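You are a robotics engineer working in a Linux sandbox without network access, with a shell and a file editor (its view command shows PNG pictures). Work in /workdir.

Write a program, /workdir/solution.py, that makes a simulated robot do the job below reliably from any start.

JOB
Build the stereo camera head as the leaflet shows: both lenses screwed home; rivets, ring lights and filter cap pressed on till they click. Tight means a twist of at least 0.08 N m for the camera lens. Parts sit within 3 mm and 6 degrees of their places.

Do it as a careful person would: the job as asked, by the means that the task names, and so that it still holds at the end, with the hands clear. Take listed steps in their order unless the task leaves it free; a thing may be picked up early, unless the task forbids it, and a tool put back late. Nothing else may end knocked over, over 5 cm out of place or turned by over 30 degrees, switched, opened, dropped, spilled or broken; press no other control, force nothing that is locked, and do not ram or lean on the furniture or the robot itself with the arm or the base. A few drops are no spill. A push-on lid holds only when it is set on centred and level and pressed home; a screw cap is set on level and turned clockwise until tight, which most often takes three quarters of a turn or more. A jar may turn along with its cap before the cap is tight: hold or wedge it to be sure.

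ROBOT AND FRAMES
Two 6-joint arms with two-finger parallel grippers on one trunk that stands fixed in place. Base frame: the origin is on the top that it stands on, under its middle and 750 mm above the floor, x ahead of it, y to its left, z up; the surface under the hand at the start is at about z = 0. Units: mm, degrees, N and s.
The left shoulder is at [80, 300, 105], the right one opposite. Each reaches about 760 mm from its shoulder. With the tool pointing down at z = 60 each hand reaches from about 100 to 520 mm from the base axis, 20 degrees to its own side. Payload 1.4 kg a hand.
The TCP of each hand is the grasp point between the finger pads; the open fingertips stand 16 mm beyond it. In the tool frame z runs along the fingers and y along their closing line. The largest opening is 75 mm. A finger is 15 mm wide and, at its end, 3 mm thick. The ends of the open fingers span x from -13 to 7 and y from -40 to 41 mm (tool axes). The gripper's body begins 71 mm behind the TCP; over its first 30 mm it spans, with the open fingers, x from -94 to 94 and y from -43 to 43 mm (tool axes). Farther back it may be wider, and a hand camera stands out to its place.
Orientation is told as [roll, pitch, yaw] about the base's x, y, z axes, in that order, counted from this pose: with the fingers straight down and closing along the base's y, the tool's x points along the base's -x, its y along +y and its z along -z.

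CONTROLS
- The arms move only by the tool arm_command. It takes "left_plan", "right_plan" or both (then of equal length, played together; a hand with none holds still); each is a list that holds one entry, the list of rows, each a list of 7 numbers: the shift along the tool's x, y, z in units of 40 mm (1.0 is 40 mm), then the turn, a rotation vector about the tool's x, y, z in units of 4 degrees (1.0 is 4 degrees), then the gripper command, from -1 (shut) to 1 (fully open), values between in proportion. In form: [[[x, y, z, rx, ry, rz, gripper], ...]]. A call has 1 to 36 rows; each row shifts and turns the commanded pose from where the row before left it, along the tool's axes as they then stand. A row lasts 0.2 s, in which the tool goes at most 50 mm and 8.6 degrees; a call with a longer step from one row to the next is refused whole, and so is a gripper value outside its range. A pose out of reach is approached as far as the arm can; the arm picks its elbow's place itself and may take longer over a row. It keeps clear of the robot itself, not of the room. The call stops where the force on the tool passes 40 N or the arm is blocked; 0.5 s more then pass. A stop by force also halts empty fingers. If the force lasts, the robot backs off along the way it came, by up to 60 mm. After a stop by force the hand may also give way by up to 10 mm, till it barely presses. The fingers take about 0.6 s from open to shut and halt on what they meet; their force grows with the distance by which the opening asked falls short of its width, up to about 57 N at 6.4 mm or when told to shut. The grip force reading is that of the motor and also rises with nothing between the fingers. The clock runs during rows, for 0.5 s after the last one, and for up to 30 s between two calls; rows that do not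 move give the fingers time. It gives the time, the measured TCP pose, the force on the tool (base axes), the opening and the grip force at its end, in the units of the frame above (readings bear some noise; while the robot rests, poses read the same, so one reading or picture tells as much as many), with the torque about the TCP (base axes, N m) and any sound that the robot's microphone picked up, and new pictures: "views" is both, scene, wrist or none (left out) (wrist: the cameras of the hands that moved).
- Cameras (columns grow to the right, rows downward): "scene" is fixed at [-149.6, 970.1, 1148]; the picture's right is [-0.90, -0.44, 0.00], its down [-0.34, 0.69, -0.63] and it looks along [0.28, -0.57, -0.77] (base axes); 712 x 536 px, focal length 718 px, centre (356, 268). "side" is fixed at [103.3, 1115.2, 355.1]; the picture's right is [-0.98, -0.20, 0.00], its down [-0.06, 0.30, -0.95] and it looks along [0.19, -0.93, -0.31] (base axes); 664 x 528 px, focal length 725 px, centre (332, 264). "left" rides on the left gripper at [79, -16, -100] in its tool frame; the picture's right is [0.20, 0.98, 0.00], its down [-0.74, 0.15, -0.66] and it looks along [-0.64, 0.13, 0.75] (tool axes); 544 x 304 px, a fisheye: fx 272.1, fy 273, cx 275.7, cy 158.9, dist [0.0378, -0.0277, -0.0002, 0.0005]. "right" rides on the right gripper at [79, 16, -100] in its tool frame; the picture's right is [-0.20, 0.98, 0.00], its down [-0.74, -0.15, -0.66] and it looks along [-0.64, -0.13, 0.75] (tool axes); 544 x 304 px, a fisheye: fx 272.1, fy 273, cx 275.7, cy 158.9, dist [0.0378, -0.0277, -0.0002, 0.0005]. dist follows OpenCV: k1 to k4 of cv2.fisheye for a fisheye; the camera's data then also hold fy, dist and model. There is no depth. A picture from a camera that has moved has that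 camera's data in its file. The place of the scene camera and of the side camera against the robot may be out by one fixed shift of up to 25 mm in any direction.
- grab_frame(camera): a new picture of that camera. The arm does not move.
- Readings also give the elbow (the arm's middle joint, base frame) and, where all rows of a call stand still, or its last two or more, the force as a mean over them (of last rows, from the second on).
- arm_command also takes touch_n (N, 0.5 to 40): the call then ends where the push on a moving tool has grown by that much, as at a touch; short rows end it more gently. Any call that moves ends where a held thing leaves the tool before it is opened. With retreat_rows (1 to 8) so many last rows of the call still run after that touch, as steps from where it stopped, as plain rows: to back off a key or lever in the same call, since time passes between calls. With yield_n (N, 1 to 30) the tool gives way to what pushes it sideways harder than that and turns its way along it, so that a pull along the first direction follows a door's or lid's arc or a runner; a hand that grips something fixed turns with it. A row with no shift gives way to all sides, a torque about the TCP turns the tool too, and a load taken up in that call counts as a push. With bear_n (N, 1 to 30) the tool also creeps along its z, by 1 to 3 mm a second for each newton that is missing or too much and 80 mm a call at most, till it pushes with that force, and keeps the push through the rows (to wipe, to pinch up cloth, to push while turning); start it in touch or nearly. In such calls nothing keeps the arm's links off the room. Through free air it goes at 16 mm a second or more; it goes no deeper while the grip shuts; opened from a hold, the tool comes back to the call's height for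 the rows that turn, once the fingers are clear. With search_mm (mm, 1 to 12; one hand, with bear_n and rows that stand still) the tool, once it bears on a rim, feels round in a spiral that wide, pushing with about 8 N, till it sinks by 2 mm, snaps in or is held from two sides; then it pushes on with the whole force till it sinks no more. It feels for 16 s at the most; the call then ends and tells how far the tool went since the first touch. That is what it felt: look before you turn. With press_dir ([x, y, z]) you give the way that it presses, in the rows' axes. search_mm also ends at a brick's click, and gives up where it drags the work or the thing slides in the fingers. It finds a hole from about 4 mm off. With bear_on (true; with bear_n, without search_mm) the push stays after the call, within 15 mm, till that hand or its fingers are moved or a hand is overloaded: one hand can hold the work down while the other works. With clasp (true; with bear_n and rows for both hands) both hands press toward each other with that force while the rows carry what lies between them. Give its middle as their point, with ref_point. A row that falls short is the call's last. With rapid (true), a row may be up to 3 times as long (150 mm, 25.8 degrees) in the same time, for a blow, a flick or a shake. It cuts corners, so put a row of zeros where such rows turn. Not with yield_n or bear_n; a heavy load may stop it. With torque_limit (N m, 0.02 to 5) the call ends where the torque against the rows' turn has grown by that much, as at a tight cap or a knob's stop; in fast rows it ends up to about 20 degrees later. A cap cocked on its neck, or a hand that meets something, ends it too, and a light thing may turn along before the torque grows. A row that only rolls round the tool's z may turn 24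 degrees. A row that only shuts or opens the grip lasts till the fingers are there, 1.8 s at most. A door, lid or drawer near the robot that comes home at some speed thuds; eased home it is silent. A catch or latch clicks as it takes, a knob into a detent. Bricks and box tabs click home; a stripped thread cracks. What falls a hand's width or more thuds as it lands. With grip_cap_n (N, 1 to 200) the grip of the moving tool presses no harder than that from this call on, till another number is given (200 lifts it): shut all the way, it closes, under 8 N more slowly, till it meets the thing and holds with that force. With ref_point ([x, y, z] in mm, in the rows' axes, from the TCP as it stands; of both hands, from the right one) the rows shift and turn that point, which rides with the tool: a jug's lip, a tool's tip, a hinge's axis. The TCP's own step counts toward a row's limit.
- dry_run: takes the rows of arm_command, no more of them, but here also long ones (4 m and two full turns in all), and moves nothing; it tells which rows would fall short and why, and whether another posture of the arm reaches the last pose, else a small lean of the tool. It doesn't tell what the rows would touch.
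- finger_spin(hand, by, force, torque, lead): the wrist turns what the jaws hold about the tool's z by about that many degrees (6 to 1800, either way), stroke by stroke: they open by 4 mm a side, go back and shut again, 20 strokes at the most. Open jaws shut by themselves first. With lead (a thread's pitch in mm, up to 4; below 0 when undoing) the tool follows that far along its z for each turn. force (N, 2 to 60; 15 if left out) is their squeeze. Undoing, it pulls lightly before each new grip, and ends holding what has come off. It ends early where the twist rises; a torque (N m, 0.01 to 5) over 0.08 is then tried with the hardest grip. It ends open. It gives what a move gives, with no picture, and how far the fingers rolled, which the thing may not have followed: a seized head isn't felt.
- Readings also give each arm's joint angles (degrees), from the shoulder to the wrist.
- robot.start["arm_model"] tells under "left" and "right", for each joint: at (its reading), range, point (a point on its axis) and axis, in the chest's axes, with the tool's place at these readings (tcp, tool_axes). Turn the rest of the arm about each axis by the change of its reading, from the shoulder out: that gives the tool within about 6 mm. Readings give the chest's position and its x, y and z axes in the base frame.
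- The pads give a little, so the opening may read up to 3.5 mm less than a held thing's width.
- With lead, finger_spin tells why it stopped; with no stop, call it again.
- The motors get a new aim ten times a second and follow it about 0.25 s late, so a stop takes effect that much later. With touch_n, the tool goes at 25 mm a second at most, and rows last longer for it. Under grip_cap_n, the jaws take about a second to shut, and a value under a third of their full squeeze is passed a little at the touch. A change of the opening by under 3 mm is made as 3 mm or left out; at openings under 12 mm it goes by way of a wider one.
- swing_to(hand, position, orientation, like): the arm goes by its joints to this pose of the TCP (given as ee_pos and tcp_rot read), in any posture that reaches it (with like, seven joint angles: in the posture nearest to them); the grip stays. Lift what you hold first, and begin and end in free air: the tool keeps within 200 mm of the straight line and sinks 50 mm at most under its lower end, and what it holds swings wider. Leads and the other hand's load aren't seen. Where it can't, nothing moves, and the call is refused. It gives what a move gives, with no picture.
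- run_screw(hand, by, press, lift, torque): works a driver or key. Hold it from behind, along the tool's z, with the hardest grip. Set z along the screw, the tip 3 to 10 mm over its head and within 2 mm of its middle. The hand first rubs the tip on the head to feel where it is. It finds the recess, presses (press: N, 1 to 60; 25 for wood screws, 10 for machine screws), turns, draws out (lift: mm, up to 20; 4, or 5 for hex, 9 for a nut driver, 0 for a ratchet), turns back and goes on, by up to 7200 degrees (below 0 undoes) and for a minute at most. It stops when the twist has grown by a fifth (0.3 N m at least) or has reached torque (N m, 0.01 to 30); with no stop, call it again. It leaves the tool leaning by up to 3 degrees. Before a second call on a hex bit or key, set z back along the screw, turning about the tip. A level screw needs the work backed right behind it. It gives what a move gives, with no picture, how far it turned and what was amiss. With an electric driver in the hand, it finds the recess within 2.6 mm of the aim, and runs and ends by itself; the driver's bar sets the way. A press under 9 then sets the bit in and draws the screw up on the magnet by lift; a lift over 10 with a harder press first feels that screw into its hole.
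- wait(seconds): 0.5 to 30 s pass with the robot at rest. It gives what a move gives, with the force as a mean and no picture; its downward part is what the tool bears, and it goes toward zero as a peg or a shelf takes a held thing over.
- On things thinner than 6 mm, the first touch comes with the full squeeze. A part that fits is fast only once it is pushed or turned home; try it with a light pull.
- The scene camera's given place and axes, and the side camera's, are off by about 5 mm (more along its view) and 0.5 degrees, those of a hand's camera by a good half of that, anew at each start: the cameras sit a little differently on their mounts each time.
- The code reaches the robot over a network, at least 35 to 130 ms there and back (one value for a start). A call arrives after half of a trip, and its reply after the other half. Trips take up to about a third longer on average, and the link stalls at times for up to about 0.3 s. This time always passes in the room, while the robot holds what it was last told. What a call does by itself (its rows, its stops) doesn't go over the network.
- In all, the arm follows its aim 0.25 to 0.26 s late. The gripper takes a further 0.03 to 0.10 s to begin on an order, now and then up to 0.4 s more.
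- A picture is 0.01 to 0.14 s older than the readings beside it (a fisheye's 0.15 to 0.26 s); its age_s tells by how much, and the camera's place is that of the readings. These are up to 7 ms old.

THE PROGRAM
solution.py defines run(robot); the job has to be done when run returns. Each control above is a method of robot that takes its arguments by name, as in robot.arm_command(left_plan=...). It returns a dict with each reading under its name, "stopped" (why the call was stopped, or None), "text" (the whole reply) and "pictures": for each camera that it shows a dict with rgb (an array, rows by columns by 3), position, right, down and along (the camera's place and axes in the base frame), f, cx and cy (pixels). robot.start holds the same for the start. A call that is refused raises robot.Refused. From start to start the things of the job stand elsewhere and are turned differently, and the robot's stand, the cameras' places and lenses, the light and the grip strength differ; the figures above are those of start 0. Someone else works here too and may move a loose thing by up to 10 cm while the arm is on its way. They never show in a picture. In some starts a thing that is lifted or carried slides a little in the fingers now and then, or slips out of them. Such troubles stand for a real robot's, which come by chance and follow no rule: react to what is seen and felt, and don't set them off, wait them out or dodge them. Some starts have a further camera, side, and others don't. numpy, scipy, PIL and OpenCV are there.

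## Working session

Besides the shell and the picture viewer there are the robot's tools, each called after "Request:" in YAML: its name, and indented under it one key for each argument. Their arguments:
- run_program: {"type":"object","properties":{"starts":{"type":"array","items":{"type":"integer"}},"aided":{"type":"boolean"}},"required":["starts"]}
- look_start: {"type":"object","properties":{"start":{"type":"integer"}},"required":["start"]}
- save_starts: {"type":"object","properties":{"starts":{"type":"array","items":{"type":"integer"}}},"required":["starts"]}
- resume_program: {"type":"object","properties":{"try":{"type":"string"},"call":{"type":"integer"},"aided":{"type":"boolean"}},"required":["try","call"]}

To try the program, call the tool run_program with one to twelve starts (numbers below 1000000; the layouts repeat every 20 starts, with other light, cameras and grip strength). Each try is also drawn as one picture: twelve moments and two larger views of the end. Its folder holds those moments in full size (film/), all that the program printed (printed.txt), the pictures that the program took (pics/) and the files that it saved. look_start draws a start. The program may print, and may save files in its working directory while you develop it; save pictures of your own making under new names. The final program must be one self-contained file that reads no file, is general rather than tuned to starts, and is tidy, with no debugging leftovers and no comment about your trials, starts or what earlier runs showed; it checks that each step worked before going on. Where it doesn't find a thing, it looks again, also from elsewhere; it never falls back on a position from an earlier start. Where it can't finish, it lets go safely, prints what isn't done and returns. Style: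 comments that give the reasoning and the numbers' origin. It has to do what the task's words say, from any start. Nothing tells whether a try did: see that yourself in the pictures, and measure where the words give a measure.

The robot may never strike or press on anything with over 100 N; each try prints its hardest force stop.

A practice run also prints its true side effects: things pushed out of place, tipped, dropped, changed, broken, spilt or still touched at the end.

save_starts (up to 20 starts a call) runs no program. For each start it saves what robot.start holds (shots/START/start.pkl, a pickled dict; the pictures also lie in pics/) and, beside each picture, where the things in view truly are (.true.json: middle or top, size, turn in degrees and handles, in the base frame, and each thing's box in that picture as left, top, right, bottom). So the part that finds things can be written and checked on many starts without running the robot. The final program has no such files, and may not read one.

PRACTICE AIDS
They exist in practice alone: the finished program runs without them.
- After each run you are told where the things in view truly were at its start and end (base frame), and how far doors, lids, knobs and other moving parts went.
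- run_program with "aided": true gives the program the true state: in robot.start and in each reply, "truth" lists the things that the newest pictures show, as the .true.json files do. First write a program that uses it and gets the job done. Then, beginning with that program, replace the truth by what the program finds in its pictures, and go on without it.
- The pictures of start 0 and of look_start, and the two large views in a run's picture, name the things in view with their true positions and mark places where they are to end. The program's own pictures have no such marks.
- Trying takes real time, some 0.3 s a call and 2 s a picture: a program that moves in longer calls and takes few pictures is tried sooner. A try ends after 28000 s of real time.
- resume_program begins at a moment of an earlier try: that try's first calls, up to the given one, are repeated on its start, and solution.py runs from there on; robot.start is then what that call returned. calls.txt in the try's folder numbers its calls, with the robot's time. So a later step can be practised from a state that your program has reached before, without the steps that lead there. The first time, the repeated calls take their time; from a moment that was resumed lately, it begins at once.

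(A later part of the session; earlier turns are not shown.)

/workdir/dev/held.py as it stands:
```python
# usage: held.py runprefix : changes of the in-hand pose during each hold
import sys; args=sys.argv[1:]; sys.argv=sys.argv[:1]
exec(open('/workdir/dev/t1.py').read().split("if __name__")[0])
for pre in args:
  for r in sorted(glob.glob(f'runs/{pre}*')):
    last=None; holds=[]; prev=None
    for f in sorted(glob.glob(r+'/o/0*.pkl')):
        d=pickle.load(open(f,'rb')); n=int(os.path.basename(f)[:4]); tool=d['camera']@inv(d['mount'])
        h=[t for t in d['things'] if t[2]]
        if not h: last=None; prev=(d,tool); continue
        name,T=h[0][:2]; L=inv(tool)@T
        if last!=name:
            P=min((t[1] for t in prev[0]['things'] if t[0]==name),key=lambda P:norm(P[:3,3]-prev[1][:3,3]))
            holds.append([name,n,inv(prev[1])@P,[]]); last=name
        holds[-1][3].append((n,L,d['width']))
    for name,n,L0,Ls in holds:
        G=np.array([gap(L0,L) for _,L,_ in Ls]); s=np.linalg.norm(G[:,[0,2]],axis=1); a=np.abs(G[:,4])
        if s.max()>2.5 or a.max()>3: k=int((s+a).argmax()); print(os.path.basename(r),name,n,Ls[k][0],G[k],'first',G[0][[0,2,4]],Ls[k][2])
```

```bash
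cd /workdir && cat src/c_view.py; cat dev/hooks.py dev/x9.py dev/ed.py
```

```text
# ---------------------------------------------------------------------------------------------
# Pictures, and the fit of a body's edges to them.
# ---------------------------------------------------------------------------------------------

GRAIN = 1.6             # a step of fewer grey levels per pixel than this may be the picture's grain
WAYS = 8                # directions of edges that the search tells apart
BLURS = (6, 3, 1.5)     # pixels by which an edge may be missed in the search's three rounds
# Colours are told against the white table's, which takes out light and colour cast: the
# logarithms of lightness, red over green and blue over green, and how far each strays.
COLOURS = {
    "slate": ((-1.0, -0.14, 0.16), (0.7, 0.11, 0.12)),
    "green": ((-1.15, -0.7, -0.35), (0.8, 0.42, 0.3)),
    "black": ((-2.35, -0.03, 0.05), (1.05, 0.16, 0.22)),
    "brass": ((-1.2, 0.2, -0.9), (0.9, 0.22, 0.58)),
    "pale": ((-0.1, -0.045, 0.05), (0.5, 0.045, 0.045)),
    "grey": ((-0.7, -0.05, 0.07), (0.7, 0.12, 0.15)),
    "glass": ((-1.45, -0.3, 0.5), (0.8, 0.25, 0.24)),
    "orange": ((-0.8, 0.6, -0.7), (0.8, 0.3, 0.5)),
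    "purple": ((-1.2, 0.4, 0.95), (0.8, 0.35, 0.5)),
}


def step_size(slope):
    """Size of a change of colour. Hue counts double: shade and gloss hardly alter it."""
    grey = slope.mean(-1, keepdims=True)
    return np.sqrt(grey[..., 0] ** 2 + 4 * ((slope - grey) ** 2).mean(-1))


class View:
    """One picture. camera is the camera's pose (x right, y down, z along) in the working frame."""

    def __init__(self, picture, camera=None):
        self.rgb = picture["rgb"].astype(np.float32)
        self.height, self.width = self.rgb.shape[:2]
        self.f = np.array([picture["f"], picture.get("fy", picture["f"])])
        self.c = np.array([picture["cx"], picture["cy"]])
        self.dist = picture.get("dist")
        if camera is None:
            axes = np.c_[picture["right"], picture["down"], picture["along"]]
            camera = frame(picture["position"], Rotation.from_matrix(axes).as_matrix())
        self.camera = camera
        self.blind = np.pad(np.zeros((self.height - 8, self.width - 8), bool), 4, constant_values=True)
        self.maps, self.colours = None, {}
        some = self.rgb[20:250:4, 30:-30:4].reshape(-1, 3)
        low, high = np.percentile(some.mean(1), [75, 95])   # the table, without gloss or shade
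        self.white = some[(some.mean(1) >= low) & (some.mean(1) <= high)].mean(0)

    def pixels(self, p):
        """Where points given in the camera's frame show."""
        if self.dist is None:
            return p[..., :2] / np.maximum(p[..., 2:], 1e-3) * self.f + self.c
        r = np.hypot(p[..., 0], p[..., 1]) + 1e-9
        a = np.minimum(np.arctan2(r, p[..., 2]), 1.45)
        k, s = self.dist, a * a
        bent = a * (1 + s * (k[0] + s * (k[1] + s * (k[2] + s * k[3]))))
        return p[..., :2] * (bent / r)[..., None] * self.f + self.c

    def project(self, points):
        return self.pixels(apply(inv(self.camera), points))

    def rays(self, uv):
        """Unit rays in the camera's frame."""
        m = (np.asarray(uv, float) - self.c) / self.f
        if self.dist is None:
            d = np.concatenate([m, np.ones(m.shape[:-1] + (1,))], -1)
            return d / np.linalg.norm(d, axis=-1, keepdims=True)
        bent = np.linalg.norm(m, axis=-1, keepdims=True) + 1e-9
        k, a = self.dist, bent
        for _ in range(6):
            s = a * a
            a = bent / (1 + s * (k[0] + s * (k[1] + s * (k[2] + s * k[3]))))
        return np.concatenate([m / bent * np.sin(a), np.cos(a)], -1)

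    def on_plane(self, uv, z):
        d = self.rays(uv) @ self.camera[:3, :3].T
        return self.camera[:3, 3] + d * (z - self.camera[2, 3]) / np.minimum(d[..., 2:], -1e-3)

    def at(self, uv):
        """Rows and columns of the nearest pixels."""
        at = (uv + 0.5).astype(int)
        return at[..., 1].clip(0, self.height - 1), at[..., 0].clip(0, self.width - 1)

    def sample(self, uv):
        rows = uv.reshape(-1, uv.shape[-2], 2).astype(np.float32)
        return cv2.remap(self.rgb, rows, None, cv2.INTER_LINEAR, borderMode=cv2.BORDER_REPLICATE).reshape(*uv.shape[:-1], 3)

    def shows(self, points, others=()):
        """Which points lie in the picture and behind none of the other bodies (each with its pose)."""
        shown = ~self.blind[self.at(self.project(points))]
        for body, T in others:
            shown[shown] = ~hidden(body.prisms, apply(inv(T), self.camera[:3, 3]), apply(inv(T), points[shown]))
        return shown

    def outline(self, body, T, others=()):
        """The pieces of a body at pose T that this picture shows: points, tangents and weights."""
        points, tangents, weights = body.seen_from(apply(inv(T), self.camera[:3, 3]))
        keep = self.shows(apply(T, points[:, ::SUB - 1].reshape(-1, 3)), others).reshape(-1, 2).all(1)
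        return points[keep], tangents[keep], weights[keep]

    def mask(self, hulls, to_camera):
        """Go blind to where these hulls show."""
        cover = np.zeros(self.blind.shape, np.uint8)
        for hull in hulls:
            # Straight edges bend in a fisheye, so the points between the corners are drawn too.
            share = np.linspace(0, 1, 7)
            chain = [np.concatenate([a + s * (b - a) for a, b in hull.rails]).reshape(-1, 3) for s in share]
            for near, far in zip(chain, chain[1:]):
                uv = self.pixels(apply(to_camera, np.r_[near, far]))
                cv2.fillConvexPoly(cover, cv2.convexHull(uv.round().astype(np.int32)), 1)
        self.blind |= cover > 0

    def colour(self, names):
        """How well each pixel matches any of these colours, 0 to 1."""
        if not self.colours:
            r, g, b = np.log((cv2.GaussianBlur(self.rgb, (0, 0), 1.2) + 6) / (self.white + 6)).transpose(2, 0, 1)
            tone = np.stack([(r + g + b) / 3, r - g, b - g], -1)
            for name, (middle, stray) in COLOURS.items():
                self.colours[name] = (1 / (1 + (((tone - middle) / stray) ** 2).sum(-1) ** 3)).astype(np.float32)
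        return np.max([self.colours[name] for name in names], axis=0)

    def traces(self, T, points, tangents):
        """Pixels and unit normals of edge points of a body at pose T."""
        to_camera = inv(self.camera) @ T
        uv = self.pixels(apply(to_camera, points))
        along = self.pixels(apply(to_camera, points + 0.1 * tangents)) - uv
        along /= np.linalg.norm(along, axis=-1, keepdims=True) + 1e-9
        return uv, along[..., ::-1] * [-1, 1]

    def steps(self, uv, normals, reach):
        """How sharply the colour changes across each piece, at offsets of half a pixel out to reach."""
        offsets = np.arange(-reach - 1.5, reach + 1.6, 0.5)
        profile = self.sample(uv[:, :, None] + normals[:, :, None] * offsets[:, None]).mean(1)
        slope = (profile[:, 4:] + profile[:, 3:-1] - profile[:, 1:-3] - profile[:, :-4]) / 3
        return offsets[2:-2], step_size(slope)

    def edge_maps(self):
        """For each blur and direction: how clearly an edge runs that way near each pixel, 0 to 1."""
        if self.maps is None:
            smooth = cv2.GaussianBlur(self.rgb, (0, 0), 0.9)
            dx, dy = (cv2.Sobel(smooth, cv2.CV_32F, k, 1 - k, scale=1 / 8) for k in (1, 0))
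            xx, yy = step_size(dx) ** 2, step_size(dy) ** 2
            xy = (step_size(dx + dy) ** 2 - xx - yy) / 2
            size = np.sqrt(xx + yy)
            clear = np.maximum(size - 1.0, 0) / (size + 3.0)
            sharp = []
            for a in np.arange(WAYS) * np.pi / WAYS:
                c, s = math.cos(a), math.sin(a)
                sharp.append(clear * ((c * c * xx + 2 * c * s * xy + s * s * yy) / (xx + yy + 1e-6)) ** 3)
            self.maps = []
            for blur in BLURS:
                reach = np.ones((2 * int(blur / 2) + 1,) * 2, np.uint8)
                self.maps.append(np.array([cv2.GaussianBlur(cv2.dilate(m, reach), (0, 0), blur / 3) for m in sharp]))
        return self.maps


def nearest_steps(view, uv, normals, reach):
    """For each piece the offset in pixels of the likeliest edge, and its strength (0 for none)."""
    offsets, step = view.steps(uv, normals, reach)
    middle = step[:, 1:-1]
    peak = (middle >= step[:, :-2]) & (middle > step[:, 2:]) & (middle > GRAIN)
    merit = np.where(peak, np.sqrt(middle) * np.exp(-0.5 * (offsets[1:-1] / (0.7 * reach)) ** 2), 0)
    k, rows = merit.argmax(1) + 1, np.arange(len(uv))
    a, b, c = step[rows, k - 1], step[rows, k], step[rows, k + 1]
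    offset = offsets[k] + 0.25 * (a - c) / np.minimum(a - 2 * b + c, -1e-6)
    found = merit.max(1) > 0
    return np.where(found, offset, 0), np.where(found, b, 0)


class Fit:
    """A body's pose as a picture shows it. share: how much of the edges looked for was found.
    information and pull are the picture's own evidence: the curvature and slope of its cost."""

    def __init__(self, pose, share=0.0, count=0, information=np.zeros((6, 6)), pull=np.zeros(6)):
        self.pose, self.share, self.count, self.information, self.pull = pose, share, count, information, pull


def spread(shift, rise, tilt, yaw):
    """Covariance of a twist from its standard deviations in mm and degrees."""
    return np.diag(np.square([shift, shift, rise, tilt, tilt, yaw], dtype=float))


def pixel_slopes(view, T, points):
    """How the pixels of a body's points go with a twist of the body."""
    uv = view.project(apply(T, points))
    return np.stack([(view.project(apply(moved(T, 0.01 * e), points)) - uv) / 0.01 for e in np.eye(6)], -1)


def refine(view, body, T, doubt, others=(), reaches=(3, 2, 2, 1.5), prior=None):
    """Draw a body's edges onto the picture's. doubt: covariance of its pose round prior."""
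    prior = T if prior is None else prior
    stiffness = np.linalg.inv(doubt)
    for turn_no, reach in enumerate(reaches):
        if turn_no % 2 == 0:
            points, tangents, weights = view.outline(body, T, others)
            if len(points) < 6:
                return Fit(T)
            shifts = pixel_slopes(view, T, points.mean(1))
        uv, normals = view.traces(T, points, tangents)
        slopes = np.einsum("nk,nkj->nj", normals.mean(1), shifts)
        offset, strength = nearest_steps(view, uv, normals, reach)
        # A clear edge is placed to 0.5 px, counting what its neighbours share; a faint one worse.
        trust = weights * strength ** 2 / (strength ** 2 + 4.0 ** 2) / 0.5 ** 2
        pull, twist = gap(T, prior), np.zeros(6)
        for width in (1.0, 0.6, 0.4, 0.4):
            w = trust / (1 + ((offset - slopes @ twist) / (width * reach)) ** 2) ** 2
            information = slopes.T @ (slopes * w[:, None])
            twist = np.linalg.solve(information + stiffness, slopes.T @ (w * offset) + stiffness @ pull)
        T = moved(T, twist)
    agree = strength / (strength + 1.0) * np.exp(-0.5 * ((offset - slopes @ twist) / 0.7) ** 2)
    return Fit(T, float(agree @ weights / weights.sum()), len(points), information, stiffness @ gap(prior, T))


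def search(view, body, T, doubt, others=(), tries=3):
    """Find a body that may lie many pixels from T: try poses at random within the doubt, breed the
    best against ever sharper edge maps, and refine the few that differ."""
    points, tangents, weights = view.outline(body, T, others)
    if len(points) < 8:
        return Fit(T)
    random = np.random.default_rng(0)
    some = random.permutation(np.flatnonzero(weights >= 0.5 * weights.max()))[:160]
    uv, normals = (a[:, 1] for a in view.traces(T, points[some], tangents[some]))
    shifts = pixel_slopes(view, T, points[some, 1])
    slopes = np.einsum("nk,nkj->nj", normals, shifts)
    metric, stiffness = slopes.T @ slopes / len(some), np.linalg.inv(doubt)
    way = np.round(np.arctan2(normals[:, 1], normals[:, 0]) * WAYS / np.pi).astype(int) % WAYS
    twists = random.multivariate_normal(np.zeros(6), 1.3 * doubt, 3000)
    for level, (blur, keep) in enumerate(zip(BLURS, (40, 24, 24))):
        rows, columns = view.at(uv + np.tensordot(twists, shifts, (1, 2)))
        merit = view.edge_maps()[level][way, rows, columns]
        merit = merit.mean(1) - 0.002 * ((twists @ stiffness) * twists).sum(1)
        best = []
        for twist in twists[np.argsort(-merit)[:600]]:
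            # Near copies of a better pose would crowd out the other candidates.
            if len(best) < keep and all((twist - b) @ metric @ (twist - b) > (0.7 * blur) ** 2 for b in best):
                best.append(twist)
        step = np.linalg.inv(stiffness + metric / (0.45 * blur) ** 2)
        twists = (np.array(best)[:, None] + random.multivariate_normal(np.zeros(6), step, 60)).reshape(-1, 6)
    fits = [refine(view, body, moved(T, twist), doubt, others, prior=T) for twist in best[:tries]]
    return max(fits, key=lambda f: f.share * min(1, f.count / (0.6 * len(points)))
               - 0.002 * gap(T, f.pose) @ stiffness @ gap(T, f.pose))


def tint(view, kind, poses, others=(), gloss=()):
    """Three measures, 0 to 1, for a thing at each pose: how well the colours on it suit, how well
    its own colour sets it off from the ground, and the share of its top that the picture shows."""
    def colours(points, names):
        at = np.einsum("pij,nj->pni", poses[:, :3, :3], points) + poses[:, None, :3, 3]
        shown = view.shows(at.reshape(-1, 3), others).reshape(at.shape[:2])
        return view.colour(names)[view.at(view.project(at))], shown

    def mean(values, shown, guess):
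        return ((values * shown).sum(1) + guess) / (shown.sum(1) + 1)

    on, shown = colours(kind.spots, [*kind.colours, *gloss])
    # Its side hides the ground on one side of it or the air beside its top on the other.
    low, low_shown = colours(np.c_[kind.margin, np.zeros(len(kind.margin))], kind.colours[:1])
    high, high_shown = colours(np.c_[kind.margin, np.full(len(kind.margin), kind.height)], kind.colours[:1])
    key = np.minimum(mean(*colours(kind.spots, kind.colours[:1]), 0) / 0.3, 1)
    return mean(on, shown, 0.3), key * (1 - mean(np.minimum(low, high), low_shown & high_shown, 0.5)), shown.mean(1)


def scan(view, kind, centre, radius, z):
    """Poses of an upright thing at this height within radius of the centre whose colours suit, best first."""
    steps = np.arange(-radius, radius + 1, kind.size / 8)
    places = np.array([(centre[0] + x, centre[1] + y, z) for x in steps for y in steps if math.hypot(x, y) <= radius])
    # Only places that are near enough to be made out, and have the thing's colour nearby, are tried.
    near = cv2.dilate(view.colour(kind.colours[:1]) * ~view.blind, np.ones((kind.size // 2 + 1,) * 2, np.uint8))
    tops = places + kind.spots[:, 2].mean() * UP
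    uv = view.project(tops)
    likely = (near[view.at(uv)] > 0.5) & (np.abs(uv - view.c) < view.c + kind.size / 4).all(1)
    places = places[likely & (np.linalg.norm(tops - view.camera[:3, 3], axis=1) < 260 + 1.5 * kind.size)]
    if not len(places):
        return []
    merits, poses = [], []
    for yaw in range(0, kind.period or 1, 15):
        batch = np.tile(flat(yaw=yaw), (len(places), 1, 1))
        batch[:, :3, 3] = places
        suit, apart, shown = tint(view, kind, batch)
        merits.append(suit / kind.match * apart * np.minimum(shown / 0.5, 1))
        poses.append(batch)
    merits, poses = np.concatenate(merits), np.concatenate(poses)
    best = []
    while merits.max() > 0.48 and len(best) < 6:
        best.append(poses[merits.argmax()])
        merits = merits * (np.linalg.norm(poses[:, :2, 3] - best[-1][:2, 3], axis=1) > min(0.8 * kind.size, 60))
    return best


import pickle, time, io, sys, traceback, os
np.set_printoptions(precision=2,suppress=True,linewidth=200)
os.makedirs('o',exist_ok=True); _T0=time.time(); _LOG=open('log.txt','w'); _S=dict(calls=0,clock=0,pic=0)
def log(*a):
    print('%4d %5.0f'%(_S['calls'],_S['clock']),*[('%.2f'%x if isinstance(x,float) else x) for x in a],file=_LOG,flush=True)
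class Spy:
    def __init__(s,robot): s._r=robot; s.start=robot.start; s.Refused=robot.Refused
    def __getattr__(s,name):
        f=getattr(s._r,name)
        def call(**kw):
            try: r=f(**kw)
            finally: _S['calls']+=1
            _S['clock']=r.get('clock',_S['clock'])
            extra=[l for l in r['text'].split('\n') if l and not l.startswith(('left_','right_','clock','chest','left joints','right joints','taken','picture'))]
            if name!='grab_frame' and (extra or r.get('stopped')): log('  !!',name,r.get('stopped') or '','|'.join(extra)[:400])
            return r
        return call
def snap(job,arm,view,things):
    view.camera=arm.camera; s=2
    im=cv2.resize((255*(view.rgb[:270]/255)**0.65).astype(np.uint8),None,fx=s,fy=s,interpolation=cv2.INTER_CUBIC)
    for t in things:
        p,tg,w=view.outline(t.body,t.pose,[(o.body,o.pose) for o in job.things if o is not t and o.known and norm(o.pose[:3,3]-t.pose[:3,3])<160])
        if len(p):
            u=((view.project(apply(t.pose,p[:,1::2].reshape(-1,3)))+0.5)*s-0.5).round().astype(int); u=u[u[:,1]<im.shape[0]]
            u=u[(u>=0).all(1)&(u[:,0]<im.shape[1])]; im[u[:,1],u[:,0]]=(0,255,0) if t.holder is arm else (255,0,0)
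    os.makedirs('o',exist_ok=True); cv2.imwrite('o/%04d.jpg'%_S['calls'],im[...,::-1],[1,92])
    pickle.dump(dict(side=arm.side,camera=view.camera,mount=arm.mount,width=arm.width,things=[(t.kind.name,t.pose,t.holder is arm,t in things) for t in job.things if t.known],white=view.white),open('o/%04d.pkl'%_S['calls'],'wb'))
def _named():
    return {k:v for k,v in globals().items() if isinstance(v,(type,Kind)) and getattr(v,'__module__',None)==Kind.__module__}
def checkpoint(job,tag):
    names={id(v):k for k,v in _named().items()}; names.update({id(getattr(v,a)):k+'.'+a for k,v in _named().items() if isinstance(v,Kind) for a in ('body','stowed')})
    class P(pickle.Pickler):
        def persistent_id(s,o): return 'robot' if isinstance(o,Spy) else names.get(id(o))
    d={k:v for k,v in job.__dict__.items() if k!='steps'}
    P(open('o/state_%d.pkl'%_S['calls'],'wb')).dump((d,[(s.part,s.turned,s.done,s.entered,s.fast) for s in job.steps],dict(_S))); log('STATE',tag,[s.done for s in job.steps].count(True),'wall',time.time()-_T0,'cpu',time.process_time())
def restore(robot,path,Job=None):
    Job=Job or globals()['Job']
    class U(pickle.Unpickler):
        def persistent_load(s,k): return robot if k=='robot' else eval(k)
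    d,steps,S=U(open(path,'rb')).load(); _S.update(S)
    job=Job.__new__(Job); init=Bench.__init__; Bench.__init__=lambda s,r:s.__dict__.update(d); job.__init__(robot); Bench.__init__=init
    for s,x in zip(job.steps,steps): s.part,s.turned,s.done,s.entered,s.fast=(*x,False,False)[:5]
    for t in job.things:
        if not hasattr(t,'seated'): t.seated=t in job.fitted()
    for a in job.arms: a.snapped=getattr(a,'snapped',False)
    job.begun=True
    return job

def truth_log(robot,job,side):
    L=list(robot.grab_frame(camera='scene').get('truth') or [])+list(robot.grab_frame(camera=side).get('truth') or [])
    H=[t for t in L if t['name']=='camera housing']
    if not H: return
    T=flat(*H[0]['centre'][:2],0,H[0]['yaw']); done=set()
    for t in L:
        p=apply(inv(T),t['centre'])
        if abs(p[0])<110 and abs(p[1])<50 and (t['name'],tuple(t['centre'])) not in done:
            done.add((t['name'],tuple(t['centre']))); log('TRUTH',t['name'],p.round(1),t['foot_top_z'],t['tilt'],t['yaw'])
class X(Job):
    def inspect(s,arm,step):
        try: Job.inspect(s,arm,step)
        finally:
            if 'truth' in arm.robot.start and (step.kind is PLATE or step is s.steps[9] or step is s.steps[-1]): truth_log(arm.robot,s,arm.side)
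def run(robot):
    robot=Spy(robot); job=X(robot)
    try:
        job.prepare(); job.assemble(); log('ALL DONE'); print('ALL DONE')
    except Setback as why:
        log(traceback.format_exc()); print('Giving up:',why); job.give_up()
    except Exception: log(traceback.format_exc()); print('CRASH')
def sub(p,a,b):
    p='/workdir/src/'+[f for f in __import__('os').listdir('/workdir/src') if f.startswith(p)][0]
    s=open(p).read(); assert s.count(a)==1,(p,s.count(a),a); open(p,'w').write(s.replace(a,b))
```

```bash
cd /workdir && grep -v -E ' share |head pan' runs/023_start28/log.txt | awk '/grasp dot projector/{f=1} f' | head -50 | cut -c1-190; python dev/held.py 023
```

```text
 234   355 grasp dot projector 17.79 0 3.54 0.57
 241   367 at grasp [-0.09 -1.    0.52 -0.07  0.13  0.03]
 242   369 gripped 18.90 55.10
 244   370     stray 0.32 [  7.98   0.97 -12.37   4.62 -25.85   0.8 ]
 244   370 in hand [  0.96 -12.74  36.94] 29.11
 244   370 seat cost 127.28 29.98
 247   377 STATE over 4 wall 476.36 cpu 25.43
 251   386 hover 1.05 [-0.79 -0.46  2.16  0.   -0.09 -0.17]
 253   389 hover 0.44 [ 0.27 -0.59  1.05  0.17 -0.31 -0.26]
 254   391 dipped [-0.22 -0.53 -0.41 -0.15  0.44 -0.17] [0.0, 0.52, 1.69]
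 256   394 hover 0.29 [ 0.47 -0.11  2.23  0.08  0.04  0.12]
 257   396 dipped [-0.24 -0.45 -0.42 -0.09  0.87  0.29] [-1.05, 0.49, 1.29]
 259   399 hover 0.11 [ 0.4  -0.63  0.93  0.29  0.01 -0.04]
 260   401 dipped [ 0.21 -1.58 -0.32 -0.07  0.5   0.04] [0.6, -0.23, 1.45]
 263   406 hover 0.15 [ 0.47 -0.07  2.5  -0.11  0.   -0.09]
 264   408 dipped [-0.48  0.49 -2.46  0.24  0.77 -0.09] [-0.11, 0.2, 0.87]
 265   410 sunk 16.80 [-1.26 -0.6   4.68 -0.36  0.99  0.4 ] level 22.94 [1.81, -0.74, 4.78]
 266   410 seen [-1.2   0.09  4.94 -0.14  1.15  0.15]
 270   418 hover 0.71 [-0.05 -0.97  0.25  0.26  0.12  0.07]
 272   422 hover 0.47 [-0.23 -0.15  1.95 -0.03 -0.02 -0.33]
 273   424 dipped [-0.19 -0.73 -1.56  0.06  0.71  0.03] [-0.16, -0.39, 0.91]
 274   426 sunk 16.80 [-1.51 -2.03  5.8  -0.67  1.31  0.48] level 24.05 [1.54, -0.02, 5.2]
 275   426 seen [-0.95 -1.51  5.53 -0.43  1.64  0.44]
 277   429 hover 0.90 [ 0.24 -0.95  0.77 -0.14 -0.03 -0.23]
 279   432 hover 0.38 [ 0.37 -0.42  0.83  0.09  0.12 -0.02]
 280   434 dipped [-0.54  0.91 -4.17  0.81  0.75  0.02] [-0.54, 0.25, -0.11]
 281   436 sunk 16.80 [-1.09 -0.66  3.62 -0.05  1.06  0.31] level 21.89 [1.71, -0.66, 1.73]
 282   436 seen [-1.11 -0.06  3.06  0.29  1.35  0.01]
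 286   445 hover 0.58 [-0.47  0.77  0.48  0.2   0.21  0.24]
 288   448 hover 0.35 [-0.51  0.09  1.6   0.19  0.17  0.07]
 289   450 dipped [-0.86  1.13 -4.19  0.78  0.85  0.25] [-0.43, 0.48, -0.53]
 290   452 sunk 16.80 [-1.23  0.19  2.43 -0.24  1.08  0.35] level 20.70 [1.39, -0.43, 3.27]
 291   452 seen [-1.12  0.07  2.27 -0.19  1.12  0.5 ]
 295   457 PLACED dot projector False [ 0.  0.  0. -0. -0.  0.] 18.30
 295   457 LOST dot projector [212.75 -51.32  19.55]
 295   457 SETBACK the dot projector doesn't sit right
 444   694 SETBACK no dot projector to be found
 593   929 SETBACK no dot projector to be found
 742  1165 SETBACK no dot projector to be found
 891  1400 SETBACK no dot projector to be found
 891  1400 Traceback (most recent call last):
  File "solution.py", line 1948, in run
    job.prepare(); job.assemble(); log('ALL DONE'); print('ALL DONE')
                   ~~~~~~~~~~~~^^
  File "solution.py", line 1857, in assemble
    self.attempt(self.fit, step)
    ~~~~~~~~~~~~^^^^^^^^^^^^^^^^
  File "solution.py", line 1841, in attempt
    return action(*arguments)
  File "solution.py", line 1787, in fit
023_start22 face plate 248 267 [-0.31  0.25  5.6  -0.09 -1.46 -0.25] first [ 0.06 -0.17 -0.  ] 5.2
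023_start28 dot projector 244 291 [-10.73   1.38  18.44  -4.89 -29.96  -0.89] first [ -7.42  12.39 -29.79] 18.6
```

```bash
cd /workdir && grep -E 'stroke|PLACED lens' runs/023_start23/log.txt | head -60 | cut -c1-120; echo; grep -E 'stroke|PLACED lens' runs/023_start25/log.txt | cut -c1-120
```

```text
 204   311 PLACED lens mount True [-0.04 -0.6   0.43 -0.17  0.04 -0.54] 28.98
 284   444 PLACED lens mount True [0.57 0.1  0.32 0.03 0.15 0.88] 28.87
 574   933 stroke 80 0.02 22.00 25.60 21.90 -0.88
 579   949 stroke 245 0.04 22.00 25.60 19.60 1.31
 584   965 stroke 410 0.01 22.00 25.80 19.20 0.09
 589   980 stroke 575 0.02 22.00 25.60 19.80 0.58
 594   996 stroke 740 0.01 22.00 25.60 19.50 0.59
 599  1012 stroke 905 0.04 22.00 25.80 19.90 0.86
 604  1028 stroke 1070 0.06 22.00 25.60 19.70 1.34
 609  1044 stroke 1235 0.35 22.00 25.60 20.00 -0.33
 614  1052 stroke 1265 0.38 22.00 25.60 19.90 -0.90
 618  1056 PLACED lens True [-0.35  0.09 -0.09 -0.04 -0.11  0.  ] 49.01
 646  1103 stroke 85 0.06 22.00 25.80 21.80 -0.63
 651  1118 stroke 250 0.03 22.00 25.80 17.80 -0.36
 656  1134 stroke 415 0.01 22.00 25.80 19.50 -0.97
 661  1150 stroke 580 0.05 22.00 26.00 20.20 -0.39
 666  1165 stroke 745 0.00 22.00 25.80 18.60 -2.69
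 671  1181 stroke 910 0.03 22.00 25.60 19.40 -0.90
 676  1196 stroke 1075 0.03 22.00 25.80 19.20 -1.93
 681  1212 stroke 1240 -0.02 22.00 0.00 39.40 -3.68
 686  1226 stroke 1405 -0.04 26.00 0.00 39.50 -3.05
 691  1240 stroke 1570 -0.01 30.00 0.00 39.60 0.05
 696  1255 stroke 1735 0.02 34.00 1.50 0.20 -0.70
 701  1271 stroke 1900 -0.01 36 0.00 39.10 -0.56
 706  1286 stroke 2065 0.02 36 0.00 39.00 -1.46
 711  1304 stroke 2230 0.01 36 0.00 39.30 -2.91
 718  1317 PLACED lens True [-0.26 -1.25  2.55 -0.19 -0.07 -0.  ] 51.65
 732  1340 stroke 85 0.25 22.00 25.80 22.10 -1.27
 737  1355 stroke 250 0.21 22.00 25.80 19.30 -1.75
 742  1371 stroke 415 0.22 22.00 25.80 18.40 -2.15
 747  1386 stroke 580 0.18 22.00 25.80 19.30 -2.05
 752  1402 stroke 745 0.22 22.00 25.80 18.90 -2.00
 757  1418 stroke 910 -0.01 22.00 0.00 39.60 -0.62
 762  1434 stroke 1075 0.20 22.00 25.80 19.10 -1.77
 767  1449 stroke 1240 0.18 22.00 25.80 19.50 -1.77
 772  1457 stroke 1270 0.17 22.00 25.80 18.40 -2.40
 776  1462 PLACED lens True [-0.33 -0.49 -0.    0.33 -0.09  0.  ] 49.10

 161   254 PLACED lens mount True [-0.18 -0.44  0.26  0.14  0.03 -0.09] 28.81
 193   311 PLACED lens mount True [-0.01  0.04  0.17 -0.06  0.12 -0.22] 28.72
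 443   740 stroke 75 -0.02 22.00 25.80 21.80 -1.10
 448   756 stroke 240 0.02 22.00 26.00 19.00 -3.81
 453   771 stroke 405 0.01 22.00 26.00 18.30 -3.14
 458   787 stroke 570 0.03 22.00 26.00 19.00 -3.13
 463   802 stroke 735 0.00 22.00 26.00 18.90 -3.15
 468   818 stroke 900 0.03 22.00 25.80 19.20 -2.50
 473   833 stroke 1065 0.04 22.00 25.80 19.60 -4.39
 478   849 stroke 1230 0.14 22.00 25.80 18.70 -5.64
 483   864 stroke 1395 0.02 26.00 0.00 38.40 -6.18
 488   880 stroke 1560 0.26 30.00 25.50 28.20 -2.13
 493   888 stroke 1590 0.23 30.00 25.80 27.50 -1.25
 497   892 PLACED lens True [-0.3   0.1  -0.11  0.14  0.1  -0.  ] 48.99
 529   948 stroke 80 0.04 22.00 25.80 21.40 -0.44
 534   964 stroke 245 0.04 22.00 26.00 19.50 0.74
 539   979 stroke 410 0.03 22.00 26.00 18.60 0.61
 544   995 stroke 575 0.00 22.00 25.80 19.20 1.59
 549  1010 stroke 740 -0.01 22.00 25.80 18.40 1.71
 554  1026 stroke 905 0.02 22.00 25.80 18.90 1.62
 559  1042 stroke 1070 0.05 22.00 25.80 18.80 2.52
 564  1057 stroke 1235 0.30 22.00 25.80 18.90 2.13
 569  1066 stroke 1265 0.27 22.00 25.80 20.50 1.50
 573  1070 PLACED lens True [ 0.45  0.37 -0.16 -0.07  0.12 -0.  ] 48.94
```

```bash
cd /workdir && cat runs/023_start*/log.txt | grep '!!' | sed -E 's/^ *[0-9]+ +[0-9]+ //; s/[0-9.]+/N/g' | cut -c1-200 | sort | uniq -c | sort -rn | head -20; grep -h -E 'in hand' runs/023_start2[0-3]/log.txt | head -40
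```

```text
    439   !! arm_command  head pan, tilt: [N, N]
     55   !! swing_to  head pan, tilt: [N, N]
     47   !! arm_command  heard: snap
     10   !! arm_command stopped in row N (right hand): the held thing left the tool; the commanded pose is now the measured one stopped in row N (right hand): the held thing left the tool; the commanded pose
      7   !! arm_command  head pan, tilt: [N, N]|heard: snap
      5   !! arm_command  right hand out of reach, approached as far as the arm can: row N (row N: the arm would meet the robot's body; short by N mm and N degrees)
      3   !! arm_command  the right forearm leant on something, up to N N
      3   !! arm_command  heard: pop
      1   !! arm_command stopped in row N (right hand): the held thing left the tool; the commanded pose is now the measured one head pan, tilt: [N, N]|stopped in row N (right hand): the held thing left the t
  91   135 in hand [-0.08  0.27 11.57] 0.90
 121   185 in hand [-0.1   0.47 11.38] 1.01
 149   234 in hand [-0.08 -1.2  18.37] 0.43
 180   287 in hand [-0.1  -0.57 18.43] 0.70
 208   336 in hand [ 0.12 -0.02 26.29] 0.82
 264   440 in hand [ 1.03 40.07 21.57] 1.08
 297   495 in hand [-0.54 -0.06 34.81] 1.28
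 342   567 in hand [-0.16 -0.04 35.13] 0.74
 379   627 in hand [-0.36 -0.14 35.29] 1.06
 411   676 in hand [ 0.1  -0.   34.92] 0.56
 442   718 in hand [-0.06  0.01 27.28] 1.14
 511   883 in hand [ 0.1   1.3  28.82] 0.88
 586  1060 in hand [ 0.38  1.71 18.1 ] 1.04
 614  1102 in hand [-0.09  0.13 18.2 ] 1.32
 643  1148 in hand [ 0.01  0.95 18.59] 1.73
 125   192 in hand [-0.21  0.24 10.42] 1.31
 162   256 in hand [-0.02 -0.4  12.22] 1.08
 188   298 in hand [-0.13 -0.17 18.64] 0.29
 221   357 in hand [-0.04  0.35 18.07] 0.68
 252   412 in hand [ 0.07 -0.98 25.25] 1.45
 279   458 in hand [ 0.96 40.07 22.2 ] 1.33
 314   515 in hand [ 0.25 -0.02 36.28] 1.55
 358   591 in hand [ 0.87  0.4  36.4 ] 0.58
  88   124 in hand [ 0.01  0.36 12.76] 0.87
 119   175 in hand [-0.02 -0.1  12.14] 0.83
 151   231 in hand [ 0.02  0.37 18.65] 0.19
 181   280 in hand [-0.03  0.89 18.6 ] 0.23
 213   338 in hand [-1.14  0.09 26.11] 0.55
 248   401 in hand [ 0.83 40.14 21.74] 3.84
 287   468 in hand [ 0.78  0.04 35.29] 1.07
 332   540 in hand [ 0.17  0.04 34.96] 1.73
 379   615 in hand [-0.81  0.04 35.39] 1.13
 416   676 in hand [-0.18 -0.15 35.31] 1.73
 450   725 in hand [-0.19 -0.94 27.71] 0.65
 519   888 in hand [ 0.01  0.31 27.39] 0.44
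 602  1081 in hand [ 0.05 -0.23 18.57] 1.94
 636  1137 in hand [ 0.81 -0.05 18.45] 1.08
 675  1195 in hand [-0.17 -0.8  18.16] 0.38
 118   171 in hand [-0.25  0.32 10.66] 0.44
 146   216 in hand [-0.27  0.   10.15] 0.69
```

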